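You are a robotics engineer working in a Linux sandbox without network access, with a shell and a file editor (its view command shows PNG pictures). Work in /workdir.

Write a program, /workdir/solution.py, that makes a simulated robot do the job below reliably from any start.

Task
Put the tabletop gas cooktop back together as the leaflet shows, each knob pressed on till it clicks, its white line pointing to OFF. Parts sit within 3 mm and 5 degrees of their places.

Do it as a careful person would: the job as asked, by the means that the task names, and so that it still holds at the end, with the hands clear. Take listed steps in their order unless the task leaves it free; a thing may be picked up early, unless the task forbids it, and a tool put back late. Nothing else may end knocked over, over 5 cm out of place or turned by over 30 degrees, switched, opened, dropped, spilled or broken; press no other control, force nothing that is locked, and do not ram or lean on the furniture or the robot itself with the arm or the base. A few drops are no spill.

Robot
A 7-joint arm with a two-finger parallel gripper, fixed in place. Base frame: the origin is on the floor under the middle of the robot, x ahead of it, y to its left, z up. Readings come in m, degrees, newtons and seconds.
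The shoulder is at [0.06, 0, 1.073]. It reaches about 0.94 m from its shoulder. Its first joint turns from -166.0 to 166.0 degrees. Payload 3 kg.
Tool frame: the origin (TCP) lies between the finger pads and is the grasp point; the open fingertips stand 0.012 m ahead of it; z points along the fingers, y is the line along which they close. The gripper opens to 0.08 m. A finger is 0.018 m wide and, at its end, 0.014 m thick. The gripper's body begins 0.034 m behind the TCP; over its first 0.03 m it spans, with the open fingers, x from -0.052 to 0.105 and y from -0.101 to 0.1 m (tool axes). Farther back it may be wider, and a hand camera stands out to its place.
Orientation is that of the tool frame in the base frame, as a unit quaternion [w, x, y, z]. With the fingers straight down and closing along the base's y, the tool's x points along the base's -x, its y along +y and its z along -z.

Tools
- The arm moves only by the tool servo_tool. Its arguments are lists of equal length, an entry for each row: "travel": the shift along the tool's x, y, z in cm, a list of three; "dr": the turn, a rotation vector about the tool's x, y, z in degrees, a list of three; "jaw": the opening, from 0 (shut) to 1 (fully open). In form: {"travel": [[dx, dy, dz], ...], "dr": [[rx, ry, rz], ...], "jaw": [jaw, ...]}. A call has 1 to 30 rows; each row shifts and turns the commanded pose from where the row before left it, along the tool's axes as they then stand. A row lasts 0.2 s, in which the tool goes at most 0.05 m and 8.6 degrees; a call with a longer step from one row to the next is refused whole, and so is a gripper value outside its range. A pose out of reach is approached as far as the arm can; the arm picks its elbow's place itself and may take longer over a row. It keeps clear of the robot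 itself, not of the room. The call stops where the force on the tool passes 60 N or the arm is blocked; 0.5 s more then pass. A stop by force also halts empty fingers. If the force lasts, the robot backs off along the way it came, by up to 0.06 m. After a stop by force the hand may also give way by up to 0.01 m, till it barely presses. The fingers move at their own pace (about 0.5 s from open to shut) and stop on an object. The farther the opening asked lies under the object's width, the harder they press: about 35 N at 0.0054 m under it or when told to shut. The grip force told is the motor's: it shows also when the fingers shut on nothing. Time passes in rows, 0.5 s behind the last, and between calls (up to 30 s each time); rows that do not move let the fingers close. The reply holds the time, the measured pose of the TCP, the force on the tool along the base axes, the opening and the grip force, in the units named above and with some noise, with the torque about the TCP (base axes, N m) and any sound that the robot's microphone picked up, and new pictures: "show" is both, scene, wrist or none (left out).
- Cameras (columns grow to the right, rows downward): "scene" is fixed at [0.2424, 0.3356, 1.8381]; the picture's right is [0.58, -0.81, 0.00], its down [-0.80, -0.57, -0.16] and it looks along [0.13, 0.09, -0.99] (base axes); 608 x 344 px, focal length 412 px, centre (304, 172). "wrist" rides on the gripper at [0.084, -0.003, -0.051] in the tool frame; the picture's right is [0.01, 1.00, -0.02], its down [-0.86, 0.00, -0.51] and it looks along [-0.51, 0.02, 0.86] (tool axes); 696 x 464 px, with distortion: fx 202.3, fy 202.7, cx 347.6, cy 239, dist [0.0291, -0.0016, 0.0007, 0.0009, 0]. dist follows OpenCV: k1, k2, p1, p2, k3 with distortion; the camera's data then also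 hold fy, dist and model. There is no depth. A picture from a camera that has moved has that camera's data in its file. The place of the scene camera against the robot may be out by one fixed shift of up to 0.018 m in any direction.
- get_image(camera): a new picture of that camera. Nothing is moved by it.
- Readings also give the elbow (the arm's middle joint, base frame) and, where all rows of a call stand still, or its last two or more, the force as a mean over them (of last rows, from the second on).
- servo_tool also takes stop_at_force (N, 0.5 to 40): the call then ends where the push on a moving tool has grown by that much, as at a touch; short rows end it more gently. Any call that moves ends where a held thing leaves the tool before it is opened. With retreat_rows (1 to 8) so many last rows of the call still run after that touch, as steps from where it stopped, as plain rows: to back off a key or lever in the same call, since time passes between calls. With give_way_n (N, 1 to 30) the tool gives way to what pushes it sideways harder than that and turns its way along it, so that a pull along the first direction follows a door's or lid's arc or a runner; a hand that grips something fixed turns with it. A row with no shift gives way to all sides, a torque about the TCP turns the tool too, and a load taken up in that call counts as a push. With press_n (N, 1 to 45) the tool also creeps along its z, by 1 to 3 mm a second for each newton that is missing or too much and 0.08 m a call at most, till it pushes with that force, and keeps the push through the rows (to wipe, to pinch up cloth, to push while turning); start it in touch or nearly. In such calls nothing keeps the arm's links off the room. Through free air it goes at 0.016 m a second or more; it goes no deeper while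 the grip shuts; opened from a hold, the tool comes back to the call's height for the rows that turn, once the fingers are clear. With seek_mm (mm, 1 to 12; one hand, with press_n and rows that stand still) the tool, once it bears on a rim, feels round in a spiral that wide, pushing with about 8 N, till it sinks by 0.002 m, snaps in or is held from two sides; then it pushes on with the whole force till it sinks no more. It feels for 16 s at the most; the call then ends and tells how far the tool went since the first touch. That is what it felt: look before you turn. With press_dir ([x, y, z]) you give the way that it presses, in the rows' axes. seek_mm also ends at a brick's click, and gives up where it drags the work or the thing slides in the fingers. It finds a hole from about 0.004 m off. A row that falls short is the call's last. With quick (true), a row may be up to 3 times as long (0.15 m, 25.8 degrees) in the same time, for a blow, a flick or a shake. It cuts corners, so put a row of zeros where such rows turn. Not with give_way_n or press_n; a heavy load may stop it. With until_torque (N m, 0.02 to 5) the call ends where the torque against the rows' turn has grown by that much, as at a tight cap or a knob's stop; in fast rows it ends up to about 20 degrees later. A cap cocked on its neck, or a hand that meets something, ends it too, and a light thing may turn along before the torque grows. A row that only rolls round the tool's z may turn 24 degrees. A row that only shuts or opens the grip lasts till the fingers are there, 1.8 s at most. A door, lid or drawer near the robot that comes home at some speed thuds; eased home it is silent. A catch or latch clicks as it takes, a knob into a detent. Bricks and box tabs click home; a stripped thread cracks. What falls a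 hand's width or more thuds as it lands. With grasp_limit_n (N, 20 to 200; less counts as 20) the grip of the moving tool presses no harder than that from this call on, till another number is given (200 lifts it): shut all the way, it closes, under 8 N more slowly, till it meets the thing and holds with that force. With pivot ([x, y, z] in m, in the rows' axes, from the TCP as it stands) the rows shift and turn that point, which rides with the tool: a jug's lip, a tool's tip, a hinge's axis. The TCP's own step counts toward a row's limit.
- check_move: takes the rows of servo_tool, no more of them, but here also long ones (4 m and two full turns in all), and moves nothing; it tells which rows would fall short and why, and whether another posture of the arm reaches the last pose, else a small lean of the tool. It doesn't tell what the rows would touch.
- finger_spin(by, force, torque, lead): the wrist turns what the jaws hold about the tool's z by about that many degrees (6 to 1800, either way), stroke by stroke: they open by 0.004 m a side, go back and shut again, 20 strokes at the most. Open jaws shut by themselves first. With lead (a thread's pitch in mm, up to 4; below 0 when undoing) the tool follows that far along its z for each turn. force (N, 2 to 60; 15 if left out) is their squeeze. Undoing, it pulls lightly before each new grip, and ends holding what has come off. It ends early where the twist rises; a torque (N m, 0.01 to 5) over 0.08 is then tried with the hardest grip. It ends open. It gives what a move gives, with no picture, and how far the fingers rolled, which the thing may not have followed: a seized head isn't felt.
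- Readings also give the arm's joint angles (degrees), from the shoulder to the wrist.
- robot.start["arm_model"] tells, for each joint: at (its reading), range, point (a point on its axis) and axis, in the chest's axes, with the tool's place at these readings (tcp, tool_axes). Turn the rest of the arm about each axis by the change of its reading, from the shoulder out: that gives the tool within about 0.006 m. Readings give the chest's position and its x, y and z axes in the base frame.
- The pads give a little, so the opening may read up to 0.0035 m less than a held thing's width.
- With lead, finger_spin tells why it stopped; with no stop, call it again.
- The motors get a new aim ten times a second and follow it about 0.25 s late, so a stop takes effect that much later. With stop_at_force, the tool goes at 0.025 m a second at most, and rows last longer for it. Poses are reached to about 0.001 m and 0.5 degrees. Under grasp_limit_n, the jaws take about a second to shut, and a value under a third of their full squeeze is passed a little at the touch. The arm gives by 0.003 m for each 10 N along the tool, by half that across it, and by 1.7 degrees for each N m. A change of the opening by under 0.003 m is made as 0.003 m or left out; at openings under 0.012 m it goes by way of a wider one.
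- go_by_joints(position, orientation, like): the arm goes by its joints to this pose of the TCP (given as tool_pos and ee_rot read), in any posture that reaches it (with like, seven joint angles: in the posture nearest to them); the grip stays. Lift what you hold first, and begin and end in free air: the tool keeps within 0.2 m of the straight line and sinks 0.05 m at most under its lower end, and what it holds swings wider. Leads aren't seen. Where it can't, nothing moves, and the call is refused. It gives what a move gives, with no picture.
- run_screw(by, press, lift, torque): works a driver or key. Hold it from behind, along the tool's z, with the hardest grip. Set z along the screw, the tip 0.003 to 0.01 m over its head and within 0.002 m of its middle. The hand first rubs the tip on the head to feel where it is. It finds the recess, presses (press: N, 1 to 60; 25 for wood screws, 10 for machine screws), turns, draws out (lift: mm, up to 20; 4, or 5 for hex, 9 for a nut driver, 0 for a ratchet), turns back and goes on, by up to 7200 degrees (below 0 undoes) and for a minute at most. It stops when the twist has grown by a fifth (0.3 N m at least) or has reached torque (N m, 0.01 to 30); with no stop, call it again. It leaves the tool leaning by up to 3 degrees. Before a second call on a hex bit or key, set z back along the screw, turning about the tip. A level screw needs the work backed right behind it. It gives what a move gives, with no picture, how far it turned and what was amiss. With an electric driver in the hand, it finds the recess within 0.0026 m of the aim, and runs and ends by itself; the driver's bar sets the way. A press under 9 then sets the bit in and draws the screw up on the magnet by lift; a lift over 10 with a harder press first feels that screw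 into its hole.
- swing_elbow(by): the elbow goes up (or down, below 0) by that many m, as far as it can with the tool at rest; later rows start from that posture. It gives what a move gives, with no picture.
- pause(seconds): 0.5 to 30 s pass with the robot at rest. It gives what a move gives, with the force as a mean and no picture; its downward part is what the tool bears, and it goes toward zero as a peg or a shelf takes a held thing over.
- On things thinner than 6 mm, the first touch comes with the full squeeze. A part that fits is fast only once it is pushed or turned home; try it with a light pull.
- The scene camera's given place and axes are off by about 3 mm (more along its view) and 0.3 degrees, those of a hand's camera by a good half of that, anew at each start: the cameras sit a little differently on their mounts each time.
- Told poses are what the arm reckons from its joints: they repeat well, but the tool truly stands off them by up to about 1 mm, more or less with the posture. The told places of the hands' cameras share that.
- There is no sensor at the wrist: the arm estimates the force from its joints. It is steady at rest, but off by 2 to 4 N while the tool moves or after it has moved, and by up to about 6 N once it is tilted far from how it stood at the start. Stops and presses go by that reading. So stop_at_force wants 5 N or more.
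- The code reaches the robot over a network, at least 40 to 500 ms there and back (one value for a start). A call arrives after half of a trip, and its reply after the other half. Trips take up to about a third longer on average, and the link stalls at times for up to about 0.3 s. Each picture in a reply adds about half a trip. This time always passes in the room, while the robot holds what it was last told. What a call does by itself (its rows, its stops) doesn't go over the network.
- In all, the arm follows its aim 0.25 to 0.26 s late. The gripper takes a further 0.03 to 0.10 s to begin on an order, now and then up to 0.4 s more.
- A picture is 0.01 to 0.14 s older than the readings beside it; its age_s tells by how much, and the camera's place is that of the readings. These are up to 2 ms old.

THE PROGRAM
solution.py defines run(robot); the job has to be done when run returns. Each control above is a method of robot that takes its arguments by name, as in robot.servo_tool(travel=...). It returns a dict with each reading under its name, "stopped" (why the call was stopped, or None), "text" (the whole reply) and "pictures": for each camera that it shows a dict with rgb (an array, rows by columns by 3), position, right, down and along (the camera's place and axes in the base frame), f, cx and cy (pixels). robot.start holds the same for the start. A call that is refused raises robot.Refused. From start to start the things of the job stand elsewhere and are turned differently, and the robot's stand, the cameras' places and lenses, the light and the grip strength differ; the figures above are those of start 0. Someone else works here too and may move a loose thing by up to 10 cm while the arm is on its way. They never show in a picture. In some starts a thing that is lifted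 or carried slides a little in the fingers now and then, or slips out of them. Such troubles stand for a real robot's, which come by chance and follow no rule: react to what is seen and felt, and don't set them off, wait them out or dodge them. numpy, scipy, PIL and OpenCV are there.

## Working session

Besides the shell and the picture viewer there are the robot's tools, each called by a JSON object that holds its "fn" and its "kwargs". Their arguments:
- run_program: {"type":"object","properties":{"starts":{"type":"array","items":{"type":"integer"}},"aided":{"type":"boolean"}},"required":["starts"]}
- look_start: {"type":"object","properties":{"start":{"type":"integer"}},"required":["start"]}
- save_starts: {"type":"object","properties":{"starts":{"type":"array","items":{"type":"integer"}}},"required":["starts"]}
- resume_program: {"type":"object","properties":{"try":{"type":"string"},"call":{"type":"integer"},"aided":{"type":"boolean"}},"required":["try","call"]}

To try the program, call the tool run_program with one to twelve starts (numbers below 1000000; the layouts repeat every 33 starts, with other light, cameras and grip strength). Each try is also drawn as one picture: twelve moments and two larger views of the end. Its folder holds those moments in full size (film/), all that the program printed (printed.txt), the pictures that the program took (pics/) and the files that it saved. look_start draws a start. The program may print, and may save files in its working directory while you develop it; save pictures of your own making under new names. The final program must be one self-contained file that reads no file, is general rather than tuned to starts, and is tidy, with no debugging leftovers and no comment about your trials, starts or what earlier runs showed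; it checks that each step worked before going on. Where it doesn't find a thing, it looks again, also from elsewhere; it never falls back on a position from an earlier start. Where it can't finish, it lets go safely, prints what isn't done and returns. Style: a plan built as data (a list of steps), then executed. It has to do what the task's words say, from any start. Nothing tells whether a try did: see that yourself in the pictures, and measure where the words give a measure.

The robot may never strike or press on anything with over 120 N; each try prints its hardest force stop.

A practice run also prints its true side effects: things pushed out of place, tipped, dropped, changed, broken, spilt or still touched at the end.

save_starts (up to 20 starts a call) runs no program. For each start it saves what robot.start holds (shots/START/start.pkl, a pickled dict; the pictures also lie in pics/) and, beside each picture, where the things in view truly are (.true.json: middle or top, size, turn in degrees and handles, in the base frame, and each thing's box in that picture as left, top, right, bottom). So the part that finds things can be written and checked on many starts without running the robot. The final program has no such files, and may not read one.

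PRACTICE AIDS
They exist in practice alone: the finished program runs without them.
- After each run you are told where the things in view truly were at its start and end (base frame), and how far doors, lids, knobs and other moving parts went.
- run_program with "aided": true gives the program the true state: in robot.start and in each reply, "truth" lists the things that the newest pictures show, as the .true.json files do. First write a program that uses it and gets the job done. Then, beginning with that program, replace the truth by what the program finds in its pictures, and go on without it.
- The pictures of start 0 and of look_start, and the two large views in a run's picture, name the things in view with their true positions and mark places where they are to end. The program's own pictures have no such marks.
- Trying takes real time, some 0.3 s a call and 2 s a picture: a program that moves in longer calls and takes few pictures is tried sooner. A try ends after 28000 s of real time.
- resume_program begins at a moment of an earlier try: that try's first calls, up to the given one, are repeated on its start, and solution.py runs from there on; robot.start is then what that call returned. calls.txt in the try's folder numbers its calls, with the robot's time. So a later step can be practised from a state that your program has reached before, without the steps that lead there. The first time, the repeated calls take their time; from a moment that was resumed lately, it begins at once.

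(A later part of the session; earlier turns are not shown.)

```bash
cd /workdir && cat src/d_arm.py && cat dev/harness.py && cat build.sh && cat dev/s.sh && cat dev/ed.py
```

```text
# ---------------------------------------------------------------------------- the arm

FINGERS_DOWN = np.diag([-1.0, 1.0, -1.0, 1.0])
OPEN = 80.0
FINGERTIPS = 12.0               # ahead of the TCP


class Trouble(Exception):
    """A step went wrong in a way that a new attempt may mend."""


def hand_frame(place, heading, pitch=0.0):
    """A tool pose: fingers down, tipped by `pitch` toward `heading`, the camera behind them."""
    return frame(place, heading, (0, -pitch, 0)) @ FINGERS_DOWN


@functools.lru_cache(maxsize=32)
def hand_points(opening):
    """Points on the faces of the hand, in the tool frame."""
    found = []
    for number, (low, high) in enumerate(hand_boxes(opening)):
        spacing = 4 if number < 6 else 8
        points = grid(*[np.linspace(a, b, int((b - a) / spacing) + 2) for a, b in zip(low, high)])
        found.append(points[(np.isclose(points, high) | np.isclose(points, low) & (True, True, False)).any(1)])
    return np.vstack(found)


class Arm:
    """Moves the robot and keeps its latest readings."""
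    TWISTS = (-105.0, 200.0)    # headings of the hand, from the way out, that the last joint allows

    def __init__(self, robot):
        self.robot, self.reading, self.opening = robot, robot.start, OPEN
        model = robot.start["arm_model"]
        joints = np.array(model["point"]) * 1000
        self.shoulder = joints[0] + np.array(robot.start["chest position"]) * 1000
        self.span = np.linalg.norm(joints[3] - joints[0]) + np.linalg.norm(joints[4] - joints[3])
        wrist = (np.array(model["tcp"]) * 1000 - joints[4]) @ np.array(model["tool_axes"]).T
        self.wrist_length, self.wrist_offset = wrist[2], np.hypot(*wrist[:2])
        self.camera = inverse(self.pose) @ View(robot.start["pictures"]["wrist"]).told
        self.correction = np.eye(4)
        self.aim = self.pose        # the commanded pose
        self.clicks = 0             # how many have been heard

    @property
    def pose(self):
        w, x, y, z = self.reading["ee_rot"]
        pose = frame(np.array(self.reading["tool_pos"]) * 1000)
        pose[:3, :3] = Rotation.from_quat([x, y, z, w]).as_matrix()
        return pose

    @property
    def width(self):
        return self.reading["width"] * 1000

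    @property
    def push(self):
        """The force with which the tool bears down."""
        return self.reading["contact_force"][2]

    def look(self):
        picture = self.robot.get_image(camera="wrist")["pictures"]["wrist"]
        view = View(picture, None, self.width, self.correction)
        view.tool = view.told @ inverse(self.camera)
        return view

    def azimuth(self, place):
        return bearing(place - self.shoulder)

    def attitude(self, pose):
        """The heading of the hand, and its tilt as a level rotation vector."""
        level = (pose @ FINGERS_DOWN)[:3, :3]
        tilt = unit(np.cross(UP, level[:, 2])) * lean(level)
        return bearing(rotation(-tilt) @ level[:, 0]), tilt

    def twist(self, pose):
        return wrap(self.attitude(pose)[0] - self.azimuth(pose[:3, 3]), -132)

    def slack(self, pose):
        """How far from stretched the arm is at a pose."""
        offset = pose[:3, 3] - self.wrist_length * pose[:3, 2] - self.shoulder
        axial = offset @ pose[:3, 2]
        return self.span - np.hypot(axial, np.sqrt(offset @ offset - axial ** 2) - self.wrist_offset)

    def reaches(self, pose, slack=3.0):
        return self.slack(pose) > slack and self.TWISTS[0] < self.twist(pose) < self.TWISTS[1]

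    def path(self, start, goal, stride):
        """Poses along a straight line, with the hand turning the way that its last joint can."""
        (first, tilt), (last, goal_tilt) = self.attitude(start), self.attitude(goal)
        turn = wrap(last - first)
        if abs(turn) > 25:
            turn = (self.twist(goal) - self.twist(start)
                    + self.azimuth(goal[:3, 3]) - self.azimuth(start[:3, 3]))
        count = int(max(gap(start, goal) / stride, np.hypot(turn, np.linalg.norm(goal_tilt - tilt)) / 7.5)) + 1
        return [frame(start[:3, 3] + (goal - start)[:3, 3] * k, tilt=tilt + (goal_tilt - tilt) * k)
                @ hand_frame((0, 0, 0), first + turn * k) for k in np.arange(1, count + 1) / count]

    def servo(self, poses, **options):
        """Leads the commanded pose through poses, a row each, and tells why that was stopped."""
        for first in range(0, len(poses), 30):
            chain = [self.aim] + poses[first:first + 30]
            rows = [inverse(a) @ b for a, b in zip(chain, chain[1:])]
            self.reading = self.robot.servo_tool(
                travel=[(row[:3, 3] / 10).tolist() for row in rows],
                dr=[rotation_vector(row).tolist() for row in rows],
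                jaw=[self.opening / OPEN] * len(rows), **options)
            self.clicks += bool(re.search(r"heard:.*(snap|click)", self.reading["text"]))
            if self.reading["stopped"]:
                self.aim = self.pose
                return self.reading["stopped"]
            self.aim = self.pose if "out of reach" in self.reading["text"] else chain[-1]
        return None

    def move(self, goal, stride=40.0, **options):
        return self.servo(self.path(self.aim, goal, stride), **options)

    def go(self, goal, stride=40.0, **options):
        """Moves through free air to a pose."""
        for _ in range(3):
            stopped = self.move(goal, stride, **options)
            if stopped:
                raise Trouble(f"the arm was stopped: {stopped}")
            if gap(self.pose, goal) < 2.2 and angle_between(self.pose, goal) < 1.2:
                self.trim(0.25)
                return
            self.trim(1)
        if gap(self.pose, goal) > 5 or angle_between(self.pose, goal) > 4:
            raise Trouble("the arm didn't get to its aim")

    def trim(self, share):
        """Makes later moves allow for a share of what the tool now stands off its aim."""
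        error = inverse(self.aim) @ self.pose
        self.aim = self.aim @ frame(error[:3, 3] * share, tilt=rotation_vector(error) * share)

    def feel(self, goal, force=7.0):
        """Creeps toward a pose, and tells whether it met something on the way."""
        return bool(self.move(goal, 1.5, stop_at_force=force))

    def set_opening(self, opening):
        self.opening = min(opening, OPEN)
        self.servo([self.aim])



# ======================= development harness =======================
import pickle as _pk, time as _tm, traceback as _tb
import builtins as _bi
_OUT=[]
_DROP=0
def print(*a,**k):
    line=' '.join(str(x) for x in a); _OUT.append(line if line[:1]==' ' or line[:3] in('FIN','END') else f'>> [{len(_R.log)}] '+line)
    if line.startswith(('FINAL','END')): _bi.print(line[:170])
np.set_printoptions(precision=1, suppress=True, linewidth=170)
_SKIP=('t','tool_pos','ee_rot','contact_force','ft_torque','width','finger_force','joint angles','elbow','chest position','chest axes','taken','mean force','stops so far')
class _Rec:
    def __init__(s, robot):
        s.r=robot; s.start=robot.start; s.Refused=robot.Refused; s.log=[]; s.truth=robot.start.get('truth'); s.t=0; s.known={}; s.job=None; s.fmax=0; s.busy=False; s.dropped=[]; s.rng=np.random.default_rng()
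        s.note(s.truth)
    def note(s,truth):
        for t in truth or []:
            c=np.array(t['centre'])*1000; key=t['name']
            if key=='cooktop knob':
                continue
            old=s.known.get(key); s.known[key]=t
            held=s.job and s.job.held and _name(s.job.held.shape)==key
            if held: t['held']=True
            if old is not None and not held and not old.get('held') and (np.linalg.norm(np.array(old['centre'])*1000-c)>3 or abs(old['tilt']-t['tilt'])>3):
                print(f'      [{len(s.log)}] !!MOVED',key,old['centre'],old['tilt'],'->',t['centre'],t['tilt'])
    def __getattr__(s, name):
        def call(**kw):
            import sys
            if _DROP and name=='servo_tool' and s.job and s.job.held and not s.busy and kw['jaw'][0]==0 and 'stop_at_force' not in kw:
                f=sys._getframe(1); st=[]
                while f: st.append(f.f_code.co_name); f=f.f_back
                key=id(s.job.held); n=len(kw['jaw'])
                if 'travel' in st and 'place' in st and n>3 and s.dropped.count(s.job.held.shape)<(2 if s.job.held.shape is KNOB else 1):
                    s.dropped.append(s.job.held.shape)
                    if s.rng.random()<_DROP:
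                        s.busy=True; k=int(s.rng.integers(0,n)); m=min(n,k+2)
                        call(travel=kw['travel'][:m],dr=kw['dr'][:m],jaw=[0]*k+[min(1,(s.job.grip+14)/80)]*(m-k))
                        out=dict(call(travel=[[0,0,0]]*3,dr=[[0,0,0]]*3,jaw=[0]*3)); s.busy=False
                        T=[t for t in s.truth or [] if t['name']==_name(s.job.held.shape)]
                        print(f'      [{len(s.log)}] !!DROP',_name(s.job.held.shape),f'{k}/{n}',[(str(apply(inverse(s.job.cooktop),np.array(t['centre'])*1000).round()),t['tilt']) for t in T])
                        out['stopped']='injected drop'; return out
            out=getattr(s.r,name)(**kw); s.log.append((name,kw,{k:v for k,v in out.items() if k!='pictures'}))
            if out.get('truth'): s.truth=out['truth']; s.note(s.truth)
            s.t=out.get('t',s.t)
            if 'contact_force' in out: s.fmax=max(s.fmax,np.linalg.norm(out['contact_force']))
            extra=[l[:170] for l in out['text'].split('\n') if l.split(':')[0] not in _SKIP and not l.startswith('joints allow') and 'as much as was asked' not in l]
            if extra: print(f'      [{len(s.log)}] ##',name,{k:v for k,v in kw.items() if k not in('travel','dr','jaw')},extra,out.get('contact_force'),out.get('width'))
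            return out
        return call
def _name(shape):
    return 'cooktop knob' if shape is KNOB else next(s.name for s in PLAN if s.shape is shape)
def _err(shape,pose):
    T=[t for t in (_R.truth or []) if t['name']==_name(shape)]
    if not T: return ''
    c=apply(pose,shape.middle); t=min(T,key=lambda t:np.linalg.norm(np.array(t['centre'])*1000-c))
    per=shape.period or 1e-9
    return f"ERR {c-np.array(t['centre'])*1000} tilt {lean(pose):.1f}/{t['tilt']}"+(f" dyaw {(bearing(pose[:,0])-t['yaw']+per/2)%per-per/2:.1f}" if shape.period else '')
def _loc(job,pose):
    l=inverse(job.cooktop)@pose; return f"at {l[:3,3]} yaw {bearing(l[:,0]):.0f} lean {lean(l):.1f}"
def _wrap(name,after):
    f=getattr(Job,name,None)
    if f is None: return
    def g(self,*a,**k):
        _R.job=self
        t=_tm.process_time(); before=None if self.in_hand is None else self.in_hand.copy()
        out=f(self,*a,**k)
        print(f'  [{len(_R.log)} t={_R.t:.0f} cpu={_tm.process_time()-t:.1f}] {name}',after(self,a,out,before)); return out
    setattr(Job,name,g)
def _hold(j,a,o,b):
    d=j.in_hand@inverse(b); sl=' !!SLIDE' if np.linalg.norm(apply(j.in_hand,j.held.shape.middle)-apply(b,j.held.shape.middle))>2.2 or np.linalg.norm(rotation_vector(d))>3 else ''
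    return f"w={j.arm.width:.1f} score {agreement(j.held.shape,o.tool@j.in_hand,[o],j.bodies()):.2f} d={j.in_hand[:3,3]-b[:3,3]} r={rotation_vector(d)} {_err(j.held.shape,o.tool@j.in_hand)} {_loc(j,o.tool@j.in_hand)}{sl}"
def _truez():
    t=_R.known.get('cooktop board'); return '' if t is None else f"true z {t['foot_top_z'][1]*1000+50:.0f}"
_wrap('find_cooktop',lambda j,a,o,b:f"{j.cooktop[:3,3]} {bearing(j.cooktop[:,0]):.2f}")
_wrap('feel_plate',lambda j,a,o,b:f"{o:.1f} seen {j.cooktop[2,3]:.1f} {_truez()}")
_wrap('calibrate',lambda j,a,o,b:setattr(_R,'ct0',j.cooktop) or f"{j.cooktop[:3,3]} {bearing(j.cooktop[:,0]):.2f} cam {j.arm.correction[:3,3]} {rotation_vector(j.arm.correction)*10}/10deg")
_wrap('survey',lambda j,a,o,b:('leaflet '+_loc(j,j.leaflets[0]) if len(j.leaflets)==1 else '!!NO LEAFLET')+''.join(f"\n      {_name(p.shape)} {p.score:.2f} {_loc(j,p.pose)} {_err(p.shape,p.pose)}" for p in j.parts if not p.fitted))
_wrap('measure',lambda j,a,o,b:f"{_name(a[0].shape)} {o} {a[0].score:.2f} {_loc(j,a[0].pose)} {_err(a[0].shape,a[0].pose)}")
_wrap('choose_grasp',lambda j,a,o,b:f"w={o[0].width:.0f} cost {o[0].cost:.1f} fits={o[1]} at {o[0].tool[:3,3]} twist {j.arm.twist(a[1].pose@o[0].tool):.0f} tilt {lean(a[1].pose@o[0].tool@FINGERS_DOWN):.0f} slack {j.arm.slack(a[1].pose@o[0].tool):.0f}")
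def _fc(j,a,o,b):
    l=inverse(j.cooktop)@o
    return f"{len(a[0])} views {l[:2,3]} yaw {bearing(l[:,0]):.2f}"+(' !!FOLLOWED' if len(a[0])>1 else '')
_wrap('seen_cooktop',_fc)
_wrap('aim',lambda j,a,o,b:f"goal {(inverse(j.cooktop)@o)[:2,3]-a[0].seat[:2]} off {(j.arm.pose@j.in_hand-o)[:3,3]} twist {j.arm.twist(j.arm.pose):.0f} slack {j.arm.slack(j.arm.pose):.0f}")
_wrap('check_hold',_hold)
_wrap('lower',lambda j,a,o,b:f"{o} "+' '.join(str((np.array(l[2]['tool_pos'])*1000-j.tool_over(a[0],0)[:3,3])) for l in _R.log[-6:] if l[1].get('stop_at_force')==7))
_wrap('sits',lambda j,a,o,b:f"{a[0].name} {o} {a[1].score:.2f} off {(inverse(j.cooktop)@a[1].pose)[:3,3]-a[0].seat} {_err(a[1].shape,a[1].pose)}")
_wrap('press_home',lambda j,a,o,b:' '.join(f"{l[2]['tool_pos'][2]*1000-j.cooktop[2,3]:.1f}:{l[2]['contact_force'][2]:.0f}{'*' if 'heard' in l[2]['text'] else ''}" for l in _R.log[-12:] if 'tool_pos' in l[2]))
_CASES=[]
_look=Arm.look
def _look2(self):
    import sys
    v=_look(self); j=_R.job; f=sys._getframe(1); st=[]
    while f: st.append(f.f_code.co_name); f=f.f_back
    if j is not None and j.cooktop is not None:
        _CASES.append(dict(call=len(_R.log),stack=[n for n in st if n not in('g',)][:5],cooktop=j.cooktop,leaflets=j.leaflets,parts=[(_name(p.shape),p.pose,p.fitted and p.fitted.name,p is j.held) for p in j.parts],in_hand=j.in_hand,as_taken=j.as_taken,grip=j.grip,correction=self.correction,camera=self.camera,reading={k:v for k,v in self.reading.items() if k!='pictures'},truth=_R.truth))
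    return v
Arm.look=_look2
_rel=Job.release
def _release(self,*a,**k):
    print(f'  [{len(_R.log)}] release',_loc(self,self.arm.pose@self.in_hand),'F',self.arm.reading['contact_force']); return _rel(self,*a,**k)
Job.release=_release
def _final():
    j=_R.job
    if j is None or j.cooktop is None or not _R.truth: return
    pose=hand_frame(apply(j.cooktop,(0,-110,230)),bearing(j.cooktop[:,1]))
    j.arm.move(pose); _R.get_image(camera='wrist'); out=[]; ok=True
    for s in PLAN:
        want=apply(j.cooktop,s.seat+s.shape.middle); T=[t for t in _R.truth if t['name']==_name(s.shape)]
        if not T: out.append(s.name+' unseen'); ok=False; continue
        t=min(T,key=lambda t:np.linalg.norm(np.array(t['centre'])*1000-want)); e=np.array(t['centre'])*1000-want; per=s.shape.period or 1e-9
        dy=(t['yaw']-bearing(j.cooktop[:,0])+per/2)%per-per/2
        ok&=np.linalg.norm(e)<3 and t['tilt']<5 and abs(dy)<5
        out.append(f"{np.hypot(*e[:2]):.1f}/{e[2]:.0f}"+(f"/t{t['tilt']}" if t['tilt'] else '')+(f"/y{dy:.0f}" if s.shape.period else ''))
    print('FINAL','OK' if ok and j.arm.clicks>=2 else 'BAD',' '.join(out),'clicks',j.arm.clicks)
_run=run
def run(robot):
    global _R
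    _R=_Rec(robot)
    try: _run(_R); _final()
    except Exception: print(_tb.format_exc())
    finally:
        if getattr(robot,'replay',0) is not True: _pk.dump(({k:v for k,v in robot.start.items() if k!='pictures'},_R.log),open('log.pkl','wb'))
        if getattr(robot,'replay',0) is not True: _pk.dump(_CASES,open('cases.pkl','wb'))
        print('END cpu',round(_tm.process_time()),'calls',len(_R.log),'t',round(_R.t),'fmax',round(_R.fmax))
        if getattr(robot,'replay',0) is not True: open('trace.txt','w').write('\n'.join(_OUT)+'\n')
#!/bin/bash
cd /workdir; cat src/[a-e]_*.py > dev/sol.py
cat dev/sol.py dev/harness.py > dev/solh.py
if [ "$1" = final ]; then cp dev/sol.py solution.py; else sed "s/^_DROP=0/_DROP=${1:-0}/" dev/solh.py > solution.py; fi
#!/bin/bash
# short digest of runs: troubles, moves, slides
for d in runs/$1*; do echo "== $d"; grep -E '^>>|!!|##|FINAL|END|Traceback|Error|fits=False' $d/trace.txt | grep -v 'not done' | grep -v "heard: snap'\]" | cut -c1-${2:-170}; done
def sub(path,old,new):
    path='/workdir/src/'+{'a':'a_geometry','b':'b_vision','c':'c_world','d':'d_arm','e':'e_job'}[path]+'.py' if len(path)==1 else path
    s=open(path).read(); assert s.count(old)==1,(path,old,s.count(old))
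    open(path,'w').write(s.replace(old,new))
def between(path,a,b,new):
    path='/workdir/src/'+{'a':'a_geometry','b':'b_vision','c':'c_world','d':'d_arm','e':'e_job'}[path]+'.py' if len(path)==1 else path
    s=open(path).read(); assert s.count(a)==1,(a,s.count(a)); i=s.index(a); j=s.index(b,i+1) if b else len(s)
    open(path,'w').write(s[:i]+new+s[j:])
```

```bash
cd /workdir && cat src/b_vision.py
```

```text
# ---------------------------------------------------------------------------- seeing

GAMMA = 2.2     # an edge lies where the light, not the picture's value, changes fastest


class View:
    """A picture with its camera and, for the hand camera, the hand that is in the way."""

    def __init__(self, picture, tool=None, opening=80.0, correction=np.eye(4)):
        u, _, vt = np.linalg.svd(np.array([picture[k] for k in ("right", "down", "along")]).T)
        self.told = frame(np.array(picture["position"]) * 1000)
        self.told[:3, :3] = u @ vt
        self.camera = self.told @ correction
        self.focal = np.array([picture["f"], picture.get("fy", picture["f"])])
        self.centre = np.array([picture["cx"], picture["cy"]])
        self.distortion = picture.get("dist", np.zeros(5))
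        light = np.asarray(picture["rgb"], np.float32) ** GAMMA
        self.image = cv2.GaussianBlur(light, (0, 0), 0.6) ** (1 / GAMMA)
        self.tool, self.opening = tool, opening

    @property
    def eye(self):
        return self.camera[:3, 3]

    def project(self, points):
        q = (points - self.eye) @ self.camera[:3, :3]
        depth = np.maximum(q[..., 2], 1e-3)
        x, y = q[..., 0] / depth, q[..., 1] / depth
        k1, k2, p1, p2, k3 = self.distortion
        r2 = np.minimum(x * x + y * y, 6.0)
        gain = 1 + r2 * (k1 + r2 * (k2 + r2 * k3))
        return np.stack([x * gain + 2 * p1 * x * y + p2 * (r2 + 2 * x * x),
                         y * gain + 2 * p2 * x * y + p1 * (r2 + 2 * y * y)], -1) * self.focal + self.centre

    def sample(self, pixels):
        """Colours at a two-dimensional array of pixels."""
        return cv2.remap(self.image, np.clip(pixels, -1e4, 1e4).astype(np.float32), None,
                         cv2.INTER_LINEAR, borderMode=cv2.BORDER_REPLICATE)

    def shows(self, points, margin=2.5):
        """Which points are in the picture and neither behind nor before the hand."""
        pixels = self.project(points)
        seen = ((pixels > 4) & (pixels < np.array(self.image.shape[1::-1]) - 5)).all(-1)
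        if self.tool is not None:
            to_tool = inverse(self.tool)
            eye = apply(to_tool, self.eye)
            ways = apply(to_tool, points) - eye + 1e-9
            for low, high in hand_boxes(self.opening)[:7]:
                a, b = (low - margin - eye) / ways, (high + margin - eye) / ways
                seen &= np.minimum(a, b).max(-1) > np.maximum(a, b).min(-1)
        return seen

    def pixel_size(self, point):
        return float(np.linalg.norm(point - self.eye) / self.focal[0])

    def plan(self, pose, half, cell):
        """The picture as seen from straight above on the pose's xy plane, and where it is valid."""
        xs, ys = (np.arange(-h, h + cell / 2, cell) for h in half)
        points = apply(pose, grid(xs, ys, [0])).reshape(len(xs), len(ys), 3)
        return points, self.sample(self.project(points)), self.shows(points)


@dataclass
class Trace:
    """The edges of a body that a view should show."""
    rows: np.ndarray        # the edge samples, in the body's frame
    signs: np.ndarray       # +1 where it is brighter outside, -1 inside, 0 either
    share: float            # the part of the edges that nothing else hides

    def pixels(self, view, pose):
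        """Points in the room, their pixels and the edges' outward normals in the picture."""
        points = apply(pose, self.rows[:, :3])
        pixels = view.project(points)
        tangents, outs = (view.project(points + self.rows[:, k:k + 3] @ pose[:3, :3].T * 0.1) - pixels
                          for k in (3, 12))
        normals = unit(tangents)[:, ::-1] * (1, -1)
        return points, pixels, normals * np.where((normals * outs).sum(1) < 0, -1, 1)[:, None]


def trace(shape, pose, view, others=(), most=None):
    """The visible edges of a shape; `others` are (shape, pose) pairs that may hide or back it."""
    rows = shape.edges
    eye = apply(inverse(pose), view.eye)
    ways = unit(eye - rows[:, :3])
    first, second = (rows[:, 6:9] * ways).sum(1), (rows[:, 9:12] * ways).sum(1)
    keep = np.flatnonzero((first * second < 0) | ((rows[:, 15] > 0) & (np.minimum(first, second) > 0.05)))
    if most:
        keep = keep[::max(1, len(keep) // most)]
    rows, ways = rows[keep], ways[keep]
    starts = rows[:, :3] + unit(rows[:, 6:9] + rows[:, 9:12]) * 0.6
    beside = starts + unit(rows[:, 12:15] - ways * (rows[:, 12:15] * ways).sum(1, keepdims=True))
    keep = ~shape.blocks(starts, ways)
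    backed = np.flatnonzero(keep & (rows[:, 16] > 0))
    keep[backed] = ~shape.blocks(beside[backed], -ways[backed])
    rows, outside, inside = rows[keep], apply(pose, beside[keep]), apply(pose, (3 * starts - 2 * beside)[keep])
    keep, signs, outline = view.shows(outside), rows[:, 16].copy(), rows[:, 16] > 0
    for other, other_pose in others:
        to_other = inverse(other_pose)
        starts = apply(to_other, outside)
        ways = unit(apply(to_other, view.eye) - starts)
        if other is HOUSING:
            on_plate = (np.abs(starts - ways * starts[:, 2:] / ways[:, 2:])[:, :2] < PLATE).all(1)
            keep &= ~on_plate | (starts[:, 2] > MIRRORED) | (shape.kind == "fitting")
            continue
        keep &= ~other.blocks(starts + 2 * ways, ways)
        backed = other.blocks(starts, -ways) & outline
        signs[backed] = 0
        if shape.colour == "black" and other.colour in ("black", "dark"):
            keep &= ~backed & ~(other.blocks(apply(to_other, inside), -ways) & outline)
    return Trace(rows[keep], signs[keep], float(keep.mean()) if len(keep) else 0.0)


def step_size(step, signs):
    return np.where(signs == 0, np.linalg.norm(step, axis=-1) / np.sqrt(3), step.mean(-1) * signs)


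def contrast(inside, outside, signs):
    """The step in colour across edges, relative to their brightness."""
    return step_size(outside - inside, signs) / ((inside + outside).mean(-1) / 2 + 30)


def find_edges(view, pixels, normals, signs, reach):
    """How far along each normal the clearest edge lies, and its contrast."""
    steps = np.arange(-reach - 1.25, reach + 1.3, 0.25)
    colours = view.sample(pixels[:, None] + normals[:, None] * steps[:, None])
    strength = contrast(colours[:, :-6], colours[:, 6:], signs[:, None])
    light = colours ** GAMMA
    slope = step_size(light[:, 6:] - light[:, :-6], signs[:, None])
    steps, each = steps[3:-3], np.arange(len(pixels))
    middle = slope[:, 2:-2]
    peaks = (middle >= slope[:, 1:-3]) & (middle >= slope[:, 3:-1])
    best = np.argmax(peaks * strength[:, 2:-2] * np.exp(-0.5 * (steps[2:-2] / reach) ** 2), 1) + 2
    a, b, c = slope[each, best - 2], slope[each, best], slope[each, best + 2]
    offsets = steps[best] + 0.25 * np.clip((a - c) / np.minimum(a - 2 * b + c, -1e-6), -1, 1)
    return offsets, strength[each, best] * peaks[each, best - 2]


def edge_equations(edges, pose, view, reach, pivot):
    """Weighted rows of the misfit: its slopes by the body's and the camera's shift and turn."""
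    points, pixels, normals = edges.pixels(view, pose)
    offsets, strength = find_edges(view, pixels, normals, edges.signs, reach)
    pull = np.stack([((view.project(points + axis * 0.1) - pixels) * normals).sum(1) * 10
                     for axis in np.eye(3)], 1)
    axes, degree = view.camera[:3, :3], np.radians(1)
    slopes = np.hstack([pull, np.cross(points - pivot, pull) * degree,
                        -pull @ axes, -np.cross(points - view.eye, pull) @ axes * degree])
    weights = np.clip((strength - 0.03) / 0.15, 0, 1) * min(1.0, 80 / len(points)) / 0.4 ** 2
    return slopes, offsets, weights


def fit(shapes, guess, views, spread, others=(), axes=np.eye(3), pivot=None, prior=None,
        reaches=(5, 4, 3, 2, 1.5, 1.5), camera_spread=None):
    """The pose at which the shapes' edges lie best on those in the views.

    `spread` tells how far it may lie from `prior`, in shifts and turns along `axes`.
    With `camera_spread` the views' common camera error is solved for too, and applied to them.
    """
    pose, prior = guess, guess if prior is None else prior
    pivot = apply(inverse(prior), apply(prior, shapes[0].middle) if pivot is None else pivot)
    to_axes = np.kron(np.eye(2), axes.T)
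    stiffness = np.zeros((12, 12))
    stiffness[:6, :6] = to_axes.T @ np.diag(1 / np.square(spread)) @ to_axes
    stiffness[6:, 6:] = np.diag(1 / np.square(camera_spread or [1e-4] * 6))
    for turn, reach in enumerate(reaches):
        if turn % 2 == 0:
            traces = [(trace(s, pose, v, others), v) for v in views for s in shapes]
            traces = [(t, v) for t, v in traces if len(t.rows) > 3]
        if not traces:
            break
        centre = apply(pose, pivot)
        slopes, offsets, weights = map(np.concatenate, zip(*[
            edge_equations(t, pose, v, reach, centre) for t, v in traces]))
        correction = inverse(views[0].told) @ views[0].camera if camera_spread else np.eye(4)
        so_far = np.r_[centre - apply(prior, pivot), rotation_vector(pose @ inverse(prior)),
                       correction[:3, 3], rotation_vector(correction)]
        step = np.zeros(12)
        for scale in np.array([1.0, 0.5, 0.3, 0.25]) * reach:
            weighted = slopes.T * weights / (1 + ((offsets - slopes @ step) / scale) ** 2) ** 2
            step = np.linalg.solve(weighted @ slopes + stiffness, weighted @ offsets - stiffness @ so_far)
        pose = shifted(turned(pose, step[3:6], centre), step[:3])
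        if camera_spread:
            for view in views:
                view.camera = view.camera @ frame(step[6:9], tilt=step[9:])
    return pose


def agreement(shape, pose, views, others=()):
    """The part of the shape's visible edges that the views bear out; 0 if too few are visible."""
    hits, share = [], 0.0
    for view in views:
        edges = trace(shape, pose, view, others)
        if len(edges.rows) > 8:
            _, pixels, normals = edges.pixels(view, pose)
            offsets, strength = find_edges(view, pixels, normals, edges.signs, 1.5)
            needed = np.where(edges.signs > 0, 0.2, 0.07)
            hits.append(np.clip(2 - np.abs(offsets) / 0.6, 0, 1) * np.clip(strength / needed, 0, 1) ** 2)
            share += edges.share
    return float(np.concatenate(hits).mean() * min(1.0, share / 0.35)) if hits else 0.0


def best_starts(shape, poses, shifts, view, cell, others=(), count=3):
    """Of the poses, each moved by each shift, the few whose edges show most contrast."""
    found = []
    for pose in poses:
        edges = trace(shape, pose, view, others, most=110)
        if len(edges.rows) < 8:
            continue
        points, _, normals = edges.pixels(view, pose)
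        pixels = view.project(points + shifts[:, None])
        across = normals * max(1.2, 0.7 * cell / view.pixel_size(pose[:3, 3]))
        steps = contrast(view.sample(pixels - across), view.sample(pixels + across), edges.signs)
        scores = np.clip(steps / np.where(edges.signs > 0, 0.7, 0.35), -0.5, 1).mean(1)
        found.append((scores.max() * min(1.0, edges.share / 0.35), shifted(pose, shifts[scores.argmax()])))
    return [pose for _, pose in sorted(found, key=lambda f: -f[0])[:count]]


def peaks(score, count, apart):
    """Indices of the highest separate maxima of a map."""
    top = (score >= cv2.dilate(score, np.ones((apart, apart), np.uint8))) & (score > 0)
    found = np.argwhere(top)
    return [tuple(i) for i in found[np.argsort(-score[top])[:count]]]


def cooktop_guesses(view, centre, levels):
    """Poses at which a bare metal rectangle of the plate's size is surrounded by wood."""
    cell, found = 6.0, []
    a, b = (PLATE / cell).astype(int)
    for level in levels:
        points, colours, valid = view.plan(frame((*centre[:2], level)), (900, 900), cell)
        wood = np.clip((colours[..., 0] - colours[..., 2]) / (colours.sum(-1) + 30) / 0.15, 0, 1)
        layers = np.dstack([wood, np.minimum(colours.mean(-1) / 70, 1)]) * valid[..., None]
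        layers = np.dstack([layers[..., 0], layers[..., 1] * (1 - layers[..., 0])]).astype(np.float32)
        middle = (np.array(wood.shape) - 1) / 2
        for yaw in range(0, 180, 4):
            warp = cv2.getRotationMatrix2D(tuple(middle), -yaw, 1)
            wood, metal = cv2.split(cv2.warpAffine(layers, warp, valid.shape))
            ends, sides = (cv2.blur(wood - metal, size) for size in ((2 * b, 3), (3, 2 * a)))
            score = 2 * cv2.blur(metal, (2 * b, 2 * a))
            for sign in (-1, 1):
                score += (np.roll(ends, sign * (a + 2), 0) - np.roll(ends, sign * (a - 2), 0)) / 2
                score += (np.roll(sides, sign * (b + 2), 1) - np.roll(sides, sign * (b - 2), 1)) / 4
            for index in peaks(score, 2, 15):
                pose = frame((*centre[:2], level), yaw) @ frame((*(index - middle) * cell, 0))
                found.append((score[index], pose))
    guesses = []
    for _, pose in sorted(found, key=lambda f: -f[0]):
        if all(gap(pose, g) > 45 for g in guesses):
            guesses.append(pose)
    return [g @ frame(yaw=flip) for g in guesses[:4] for flip in (0, 180)]


LEVEL = (20, 20, 10, 0.01, 0.01, 10)        # spread of a pose that is known to be level


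def find_cooktop(view, centre, assembly, levels=(780, 800, 820)):
    """The likeliest pose of the cooktop, with the assembly on it, and how well a view agrees."""
    best = (0.0, frame(centre))
    for guess in cooktop_guesses(view, centre, levels):
        poses = [guess @ frame((0, 0, z), yaw) for z in (-12, 0, 12) for yaw in (-3, -1, 1, 3)]
        steps = np.arange(-30, 31, 3)
        for start in best_starts(assembly, poses, grid(steps, steps, [0]), view, 3, count=2):
            pose = fit([assembly, HOUSING], start, [view], LEVEL)
            score = agreement(assembly, pose, [view]) * agreement(HOUSING, pose, [view])
            best = max(best, (np.sqrt(score), pose), key=lambda b: b[0])
    return best


def find_leaflet(views, cooktop):
    """The pose of the leaflet behind the cooktop or, where views don't show it, the worst that it may have."""
    others = [(HOUSING, cooktop)]
    poses = [cooktop @ frame((x, y, TABLE_LEVEL), yaw)
             for x, y, yaw in grid(range(-120, 121, 60), (165, 190, 215), range(-14, 15, 2))]
    shifts = grid(range(-30, 31, 4), range(-12, 13, 4), [0]) @ cooktop[:3, :3].T
    fits = [fit([LEAFLET], start, views, (9, 9, 0.01, 0.01, 0.01, 3), others)
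            for view in views for start in best_starts(LEAFLET, poses, shifts, view, 4, others, 6)]
    score, pose = max(((agreement(LEAFLET, pose, views, others), pose) for pose in fits), key=lambda f: f[0],
                      default=(0.0, None))
    return [pose] if score > 0.6 else [cooktop @ frame((x, 145, TABLE_LEVEL)) for x in (-110, 110)]
```

```bash
cd /workdir && sed -n 412,456p src/e_job.py && cat dev/cs.py && cat dev/t12.py && ls runs | tail -8
```

```text
    def choose_grasp(self, step, part):
        """The easiest grasp in which the part can be fitted or, failing that, set down nearer."""
        relief, options = self.relief(part), []
        for grasp in rim_grasps(part) if part.overturned else grasps(part.shape):
            tool = part.pose @ grasp.tool
            if self.arm.reaches(tool):
                points = hand_points(grasp.opening)
                cost = grasp.cost + self.strain(tool, points, relief)
                if cost < np.inf and not part.shape.holds(apply(grasp.tool, points)).any():
                    options.append((cost, grasp))
        options.sort(key=lambda o: o[0])
        if options and part.overturned:
            return options[0][1], False
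        best, seats, rests = (np.inf, None, False), self.seats(step), None
        for cost, grasp in options:
            if grasp.fits and cost < best[0]:
                strain = self.best_goal(seats, inverse(grasp.tool), grasp.opening, relief)[0]
                best = min(best, (cost + strain, grasp, True), key=lambda b: b[0])
        for cost, grasp in options:
            if cost + 8 < best[0]:
                rests = rests or self.rests(part)
                strain = self.best_goal(rests, inverse(grasp.tool), grasp.opening, relief)[0]
                best = min(best, (cost + 8 + strain, grasp, False), key=lambda b: b[0])
        if best[1] is None:
            raise Trouble("the hand can't get at it")
        return best[1:]

    # ------------------------------------------------------------------ picking up

    def pick(self, part, grasp, views):
        """Takes a part, after a last look from just above it."""
        arm, planned = self.arm, part.pose
        arm.opening = grasp.opening
        self.travel(shifted(planned @ grasp.tool, UP * 28))
        view = arm.look()
        if not self.measure(part, views + [view]) or gap(part.pose, planned) > 6:
            raise Trouble("it has been moved")
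        self.refresh(view, part)
        tool = part.pose @ grasp.tool
        if not self.relief(part).room(apply(tool, hand_points(grasp.opening))):
            raise Trouble("something has come in the way")
        arm.go(shifted(tool, UP * 22), 15, stop_at_force=12)
        touched = arm.move(tool, 3, stop_at_force=9)
        if gap(arm.pose, tool) > (2.5 if touched else 4):
"""recorded looks as cases"""
import sys,pickle,glob,importlib; sys.path.insert(0,'/workdir/dev')
from rl import *
import sol as S
from sol import *
np.set_printoptions(precision=2,suppress=True,linewidth=200)
def shape_of(n): return KNOB if 'knob' in n else next(s.shape for s in PLAN if s.name==n)
def name_of(shape): return 'cooktop knob' if shape is KNOB else next(s.name for s in PLAN if s.shape is shape)
class Fake:
    Refused=RuntimeError
    def __init__(s,f): s.f=f
    def get_image(s,camera): return {'pictures':{'wrist':pic(s.f)}}
def cases(pattern):
    out=[]
    for r in sorted(sum([glob.glob('/workdir/runs/'+p) for p in pattern.split()],[])):
        if not os.path.exists(r+'/cases.pkl'): continue
        m=files(r)[2]; C=pickle.load(open(r+'/cases.pkl','rb'))
        cal=next((c['cooktop'] for c in C if 'survey' in c['stack']),None)
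        for c in C: c['run']=os.path.basename(r); c['file']=m[c['call'],'wrist']; c['cal']=cal; out.append(c)
    return out
def job(c,cal=False):
    j=Job.__new__(Job); a=j.arm=Arm.__new__(Arm)
    a.robot=Fake(c['file']); a.reading=c['reading']; a.camera=c['camera']; a.correction=c['correction']; a.opening=a.width
    j.cooktop=c['cal'] if cal else c['cooktop']; j.parts=[]; j.doubted=[]; j.leaflets=c.get("leaflets") or find_leaflet([],j.cooktop); j.held=None; j.in_hand=c['in_hand']; j.as_taken=c['as_taken']; j.grip=c['grip']
    for n,pose,fitted,held in c['parts']:
        p=Part(shape_of(n),pose,1,fitted and next(s for s in PLAN if s.name==fitted)); j.parts.append(p)
        if held: j.held=p
    return j
def true_pose(c,shape,near):
    T=[t for t in c['truth'] or [] if t['name']==name_of(shape)]
    if not T: return None,None
    t=min(T,key=lambda t:np.linalg.norm(np.array(t['centre'])*1000-near[:3,3]))
    return frame(np.array(t['centre'])*1000-shape.middle,t['yaw']),t['tilt']
def draw(view,raw,items,others=(),pad=14,size=420):
    P=[]
    for shape,pose,col in items:
        t=trace(shape,pose,view,others); P.append((t.pixels(view,pose)[1],col))
    allp=view.project(apply(items[0][1],items[0][0].edges[:,:3])); lo=allp.min(0)-pad; hi=allp.max(0)+pad; cen=(lo+hi)/2; s=size/(hi-lo).max()
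    M=np.array([[s,0,size/2-cen[0]*s],[0,s,size/2-cen[1]*s]])
    im=cv2.warpAffine((255*(raw/255.)**0.7).astype(np.uint8),M,(size,size),flags=cv2.INTER_CUBIC)
    for px,col in P:
        for p in px: cv2.circle(im,tuple(np.round((p@M[:,:2].T+M[:,2])*16).astype(int)),16,col,-1,cv2.LINE_AA,4)
    return im[::-1,::-1]
def full_job(c):
    j=job(c); a=j.arm
    a.shoulder,a.span,a.wrist_length,a.wrist_offset=np.array([60.1,0,1072.9]),719.29,207.02,87.97
    return j
from cs import *
def crop(c,name,gain,size=300,R=45):
    j=job(c); v=j.arm.look(); raw=pic(c['file'])['rgb'].astype(float)
    T=[t for t in c['truth'] if name in t['name']]; t=max(T,key=lambda t:t['tilt']); p=np.array(t['centre'])*1000
    cen=v.project(p); s=size/(2*R/v.pixel_size(p)*1.15)
    M=np.array([[s,0,size/2-cen[0]*s],[0,s,size/2-cen[1]*s]])
    return cv2.warpAffine(np.clip(raw*gain,0,255).astype(np.uint8),M,(size,size),flags=cv2.INTER_CUBIC)[::-1,::-1]
if __name__=='__main__':
    L=[('026_start2',45,'large burner cap',3),('026_start2',67,'large burner cap',3),('026_start2',69,'large burner cap',3),('026_start2',23,'large burner cap',3),('026_start2',91,'large burner head',1),
    ('026_start2',138,'knob',2),('026_start2',140,'knob',2),('023_start2',131,'knob',2),('023_start2',136,'knob',2),('025_start2',152,'knob',2)]
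    ims=[crop(next(c for c in cases(r) if c['call']==n),name,g,R=30 if name=='knob' else 45) for r,n,name,g in L]
    cv2.imwrite('/tmp/a.png',np.vstack([np.hstack(ims[:5]),np.hstack(ims[5:])])[:,:,::-1])
030_start3
030_start8
031_start67
031_start70
031_start72
031_start74
031_start76
031_start78
```

```bash
cd /workdir && sed -n 60,314p src/a_geometry.py
```

```text
def shifted(pose, by):
    return frame(by) @ pose


def turned(pose, vector, about):
    """The pose turned by a rotation vector about a point."""
    return frame(about, tilt=vector) @ shifted(pose, -np.asarray(about))


def lean(pose):
    """How far the pose's z is from upright."""
    return float(np.degrees(np.arccos(np.clip(pose[2, 2], -1, 1))))


def gap(a, b):
    return float(np.linalg.norm(a[:3, 3] - b[:3, 3]))


def angle_between(a, b):
    return float(np.linalg.norm(rotation_vector(inverse(a) @ b)))


def grid(*axes):
    return np.stack(np.meshgrid(*axes, indexing="ij"), -1).reshape(-1, len(axes)).astype(float)


# ---------------------------------------------------------------------------- shapes
# An edge sample is a row: point, tangent, the normals of its two faces, the way out of the
# body, whether it shows also inside the outline, and the sign of the step in brightness.

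def edge_rows(point, tangent, first, second, crease=False, sign=0, out=None):
    out = unit(first + second) if out is None else out
    columns = [np.broadcast_to(c, point.shape) for c in (point, tangent, first, second, out)]
    return np.hstack(columns + [np.tile([float(crease), sign], (len(point), 1))])


def along(a, b, spacing):
    count = max(1, round(np.linalg.norm(b - a) / spacing))
    return a + (b - a) * ((np.arange(count) + 0.5) / count)[:, None]


class Section:
    """A counter-clockwise polygon that tells quickly which points it holds."""

    def __init__(self, corners):
        self.corners = np.array(corners, float)
        sides = np.roll(self.corners, -1, 0) - self.corners
        self.normals = unit(sides[:, ::-1] * (1, -1))
        self.low = self.corners.min(0) - 1
        self.cells = np.zeros((np.ptp(self.corners, axis=0) * 4 + 9).astype(int)[::-1], np.uint8)
        cv2.fillPoly(self.cells, [np.round((self.corners - self.low) * 4).astype(np.int32)], 1)

    def holds(self, a, b):
        rows, columns = self.cells.shape
        i = np.clip((b - self.low[1]) * 4 + 0.5, 0, rows - 1).astype(np.intp)
        j = np.clip((a - self.low[0]) * 4 + 0.5, 0, columns - 1).astype(np.intp)
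        return self.cells[i, j] > 0


class Round:
    """A solid of revolution with a (radius, height) profile."""

    def __init__(self, profile, creases=(), sign=1, spacing=3.0):
        self.section = Section(profile)
        normals, rows = self.section.normals, []
        for i, (radius, height) in enumerate(self.section.corners):
            if radius > 0:
                count = int(np.clip(2 * np.pi * radius / spacing, 12, 96))
                out = np.array([direction(a) for a in np.arange(count) * 360 / count])
                faces = [out * n[0] + UP * n[1] for n in (normals[i - 1], normals[i])]
                rows.append(edge_rows(out * radius + UP * height, np.cross(UP, out),
                                      *faces, i in creases, sign))
        self.edges = np.vstack(rows)

    def holds(self, points):
        return self.section.holds(np.hypot(points[..., 0], points[..., 1]), points[..., 2])


class Slab:
    """An upright plate with bevelled edges and an (along, height) profile."""

    def __init__(self, profile, thickness, bevel, yaw=0.0, sign=1, spacing=3.0):
        self.section, self.axes = Section(profile), rotation((0, 0, yaw))
        self.half = thickness / 2 - bevel / 2
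        ahead, across = self.axes[:, 0], self.axes[:, 1]
        corners, normals = (v[:, :1] * ahead + v[:, 1:] * UP
                            for v in (self.section.corners, self.section.normals))
        mitre = normals + np.roll(normals, 1, 0)
        inset = corners - bevel * mitre / (mitre * normals).sum(1, keepdims=True)
        inner, rows = thickness / 2 - bevel, []
        for i, normal in enumerate(normals):
            j = (i + 1) % len(corners)
            tangent = unit(corners[j] - corners[i])
            for side in (across, -across):
                slope = unit(normal + side)
                rows.append(edge_rows(along(corners[i], corners[j], spacing) + side * inner,
                                      tangent, normal, slope, sign=sign))
                rows.append(edge_rows(along(inset[i], inset[j], spacing) + side * thickness / 2,
                                      tangent, slope, side, sign=sign))
            rows.append(edge_rows(corners[i] + along(-across * inner, across * inner, spacing),
                                  across, normals[i - 1], normal, sign=sign))
        self.edges = np.vstack(rows)

    def holds(self, points):
        p = points @ self.axes
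        return (np.abs(p[..., 1]) < self.half) & self.section.holds(p[..., 0], p[..., 2])


class Stripe:
    """A white rectangle painted on a level face."""

    def __init__(self, x, y, height):
        corners = np.array([(x[0], y[0], height), (x[1], y[0], height),
                            (x[1], y[1], height), (x[0], y[1], height)], float)
        self.edges = np.vstack([
            edge_rows(along(a, b, 1.5), unit(b - a), UP, UP, True, -1, np.cross(unit(b - a), UP))
            for a, b in zip(corners, np.roll(corners, -1, 0))])

    def holds(self, points):
        return np.zeros(points.shape[:-1], bool)


class Shape:
    """A rigid body made of solids. It looks the same again after `period` degrees (0: round)."""

    def __init__(self, kind, solids, period=0, colour="black"):
        self.kind, self.solids, self.period, self.colour = kind, solids, period, colour
        self.edges = np.vstack([s.edges for s in solids])
        points = self.edges[:, :3]
        radii = np.hypot(points[:, 0], points[:, 1])
        self.radius, self.height = float(radii.max()), float(points[:, 2].max())
        self.hub = UP * points[radii > self.radius - 0.5, 2].mean()     # the middle of its widest rim
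        self.middle = UP * (self.height + points[:, 2].min()) / 2
        self.extent = float(np.linalg.norm(points - self.middle, axis=1).max())

    def cloud(self):
        """Points that fill the body."""
        points = self.edges[:, :3]
        cells = grid(*[np.arange(a + 0.5, b, 1.9) for a, b in zip(points.min(0), points.max(0))])
        return np.vstack([points, cells[self.holds(cells)]])

    def holds(self, points):
        return np.any([s.holds(points) for s in self.solids], 0)

    def blocks(self, starts, ways):
        """Which rays meet the body."""
        offset = self.middle - starts
        nearest = (offset * ways).sum(1)
        chord = self.extent ** 2 - (offset ** 2).sum(1) + nearest ** 2
        met = np.zeros(len(starts), bool)
        near = np.flatnonzero((chord > 0) & (nearest + np.sqrt(np.abs(chord)) > 0))
        if len(near):
            half = np.sqrt(chord[near])
            depths = np.linspace(np.maximum(nearest[near] - half, 0), nearest[near] + half,
                                 int(np.clip(self.extent, 24, 64)), axis=1)
            met[near] = self.holds(starts[near, None] + ways[near, None] * depths[..., None]).any(1)
        return met


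class Assembly:
    """Shapes that move as one with the cooktop, as (shape, pose) pairs in its frame."""
    colour, middle = "steel", np.zeros(3)

    def __init__(self, members):
        self.members, edges = members, []
        for shape, pose in members:
            rows = shape.edges.copy()
            rows[:, :15] = (rows[:, :15].reshape(-1, 5, 3) @ pose[:3, :3].T).reshape(-1, 15)
            rows[:, :3] += pose[:3, 3]
            edges.append(rows[(rows[:, 2] > MIRRORED) | (shape.kind == "fitting")])
        self.kind, self.edges = "fitting", np.vstack(edges)

    def blocks(self, starts, ways):
        return np.any([shape.blocks(apply(inverse(pose), starts), ways @ pose[:3, :3])
                       for shape, pose in self.members], 0)


def drip_bowl(outer, hole):
    return Shape("bowl", [Round([
        (hole + 1.1, 0), (outer - 0.7, 0), (outer, 0.7), (outer, 17.3), (outer - 0.8, 18.1),
        (outer - 3, 18.1), (outer - 3, 3), (hole + 3, 3), (hole + 3, 8), (hole, 8), (hole, 1.1)], spacing=4)])


def burner_head(outer):
    return Shape("head", [Round([
        (outer - 16.4, 0), (outer - 12, 0), (outer - 12, 8.3), (outer, 8.3), (outer, 20),
        (outer - 5.05, 20), (outer - 6.6, 18.5), (outer - 6.6, 13), (outer - 16.4, 13)],
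        creases=(4, 5, 6, 8), sign=0)], colour="brass")


def burner_cap(outer):
    return Shape("cap", [Round([
        (0, 0), (outer - 8.5, 0), (outer - 8.5, 5.8), (outer, 5.8), (outer, 13.6), (outer - 2, 15.1),
        (0, 15.9)], spacing=2)], colour="dark")


def pan_support(outer, tip):
    inner = outer - 7.2
    ring = Round([(inner + 1.6, 0), (outer, 0), (outer, 12.2), (outer - 0.8, 13),
                  (inner + 0.8, 13), (inner, 12.2), (inner, 1.6)], spacing=4)
    prong = [(inner + 1.3, 11), (outer, 11), (outer, 48.4), (outer - 3.6, 52), (tip + 1, 52),
             (tip, 51), (tip, 45.4), (outer - 8.8, 40.1)]
    return Shape("support", [ring] + [Slab(prong, 7.1, 0.7, yaw, spacing=5)
                                      for yaw in (45, 135, 225, 315)], period=90)


def control_knob():
    skirt = Round([(0, 0), (16.9, 0), (17.3, 0.4), (16.5, 9.3), (14.9, 11.1), (0, 11.1)], spacing=2)
    bar = Slab([(-15.8, 8), (15.8, 8), (15.8, 24.3), (13.9, 26.2), (-13.9, 26.2), (-15.8, 24.3)],
               12.9, 1.9, 90, spacing=2)
    return Shape("knob", [skirt, bar, Stripe((-1.35, 1.35), (1.9, 14.65), 26.6)], period=360)


def burner_cup(outer):
    return Shape("fitting", [Round([
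        (outer - 8.7, 0), (outer, 0), (outer, 14.6), (outer - 1.4, 16.2), (outer - 7.4, 16.2),
        (outer - 8.7, 14.6)], creases=(2, 3, 4, 5), sign=0, spacing=4)], colour="steel")


# The cooktop's frame: origin in the middle of its plate, x to the right, y to the back (OFF).
LARGE_BURNER, SMALL_BURNER = (-105, 30), (115, 30)
LEFT_STEM, RIGHT_STEM = (-45, -88), (45, -88)
PLATE = np.array([210.0, 120.0])                    # half sizes
BOARD, BOARD_MIDDLE = np.array([450.0, 175.0]), np.array([0.0, -42.0])
BOARD_LEVEL, TABLE_LEVEL, TABLE_FRONT = -50.0, -58.0, -265.0
MIRRORED = 5.0      # up to this height, what stands on the plate runs on into its mirror image

HOUSING = Shape("fitting", [Slab([(-210, -3.5), (210, -3.5), (210, -3), (207, 0), (-207, 0),
                                  (-210, -3)], 236, 0.1, sign=0, spacing=12)], colour="steel")
COLLAR = Shape("fitting", [Round([(0, 0), (11.55, 0), (11.55, 2), (0, 2)], spacing=1.5)])
STEM = Shape("fitting", [Round([(0, 2), (3, 2), (3, 12.5), (1.8, 15), (0, 15)], sign=0)], colour="steel")
FITTINGS = Assembly([(shape, frame((*at, 0))) for shape, at in [
    (burner_cup(26.9), LARGE_BURNER), (burner_cup(19.9), SMALL_BURNER),
    *itertools.product((COLLAR, STEM), (LEFT_STEM, RIGHT_STEM))]])
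LARGE_BOWL, SMALL_BOWL = drip_bowl(63.9, 28.1), drip_bowl(53.9, 21.1)
LARGE_HEAD, SMALL_HEAD = burner_head(28.55), burner_head(21.55)
LARGE_CAP, SMALL_CAP = burner_cap(29), burner_cap(22)
LARGE_SUPPORT, SMALL_SUPPORT = pan_support(72.5, 25.1), pan_support(62.5, 18.1)
KNOB = control_knob()
LEAFLET = Shape("leaflet", [Slab([(0, 3), (5, 0), (153, 262), (148, 265)], 420, 0.1, 90, sign=0, spacing=8)],
                colour="white")


def hand_boxes(opening):
    """The fingers, the gripper's body and its camera, as (low, high) corners in the tool frame."""
    w = opening / 2
    finger = [((-9, w, -6), (9, w + 14.5, 12)), ((-9.5, w + 6, -14), (9.5, w + 21, -6)),
              ((-11, w + 7, -34), (11, w + 27, -14))]
    other = [((a[0], -b[1], a[2]), (b[0], -a[1], b[2])) for a, b in finger]
    body = [((-24, -101, -64), (24, 101, -34)), ((-52, -101, -90), (45, 101, -48)),
            ((24, -22, -90), (105, 22, -34))]
    return np.array(finger + other + body, float)
```

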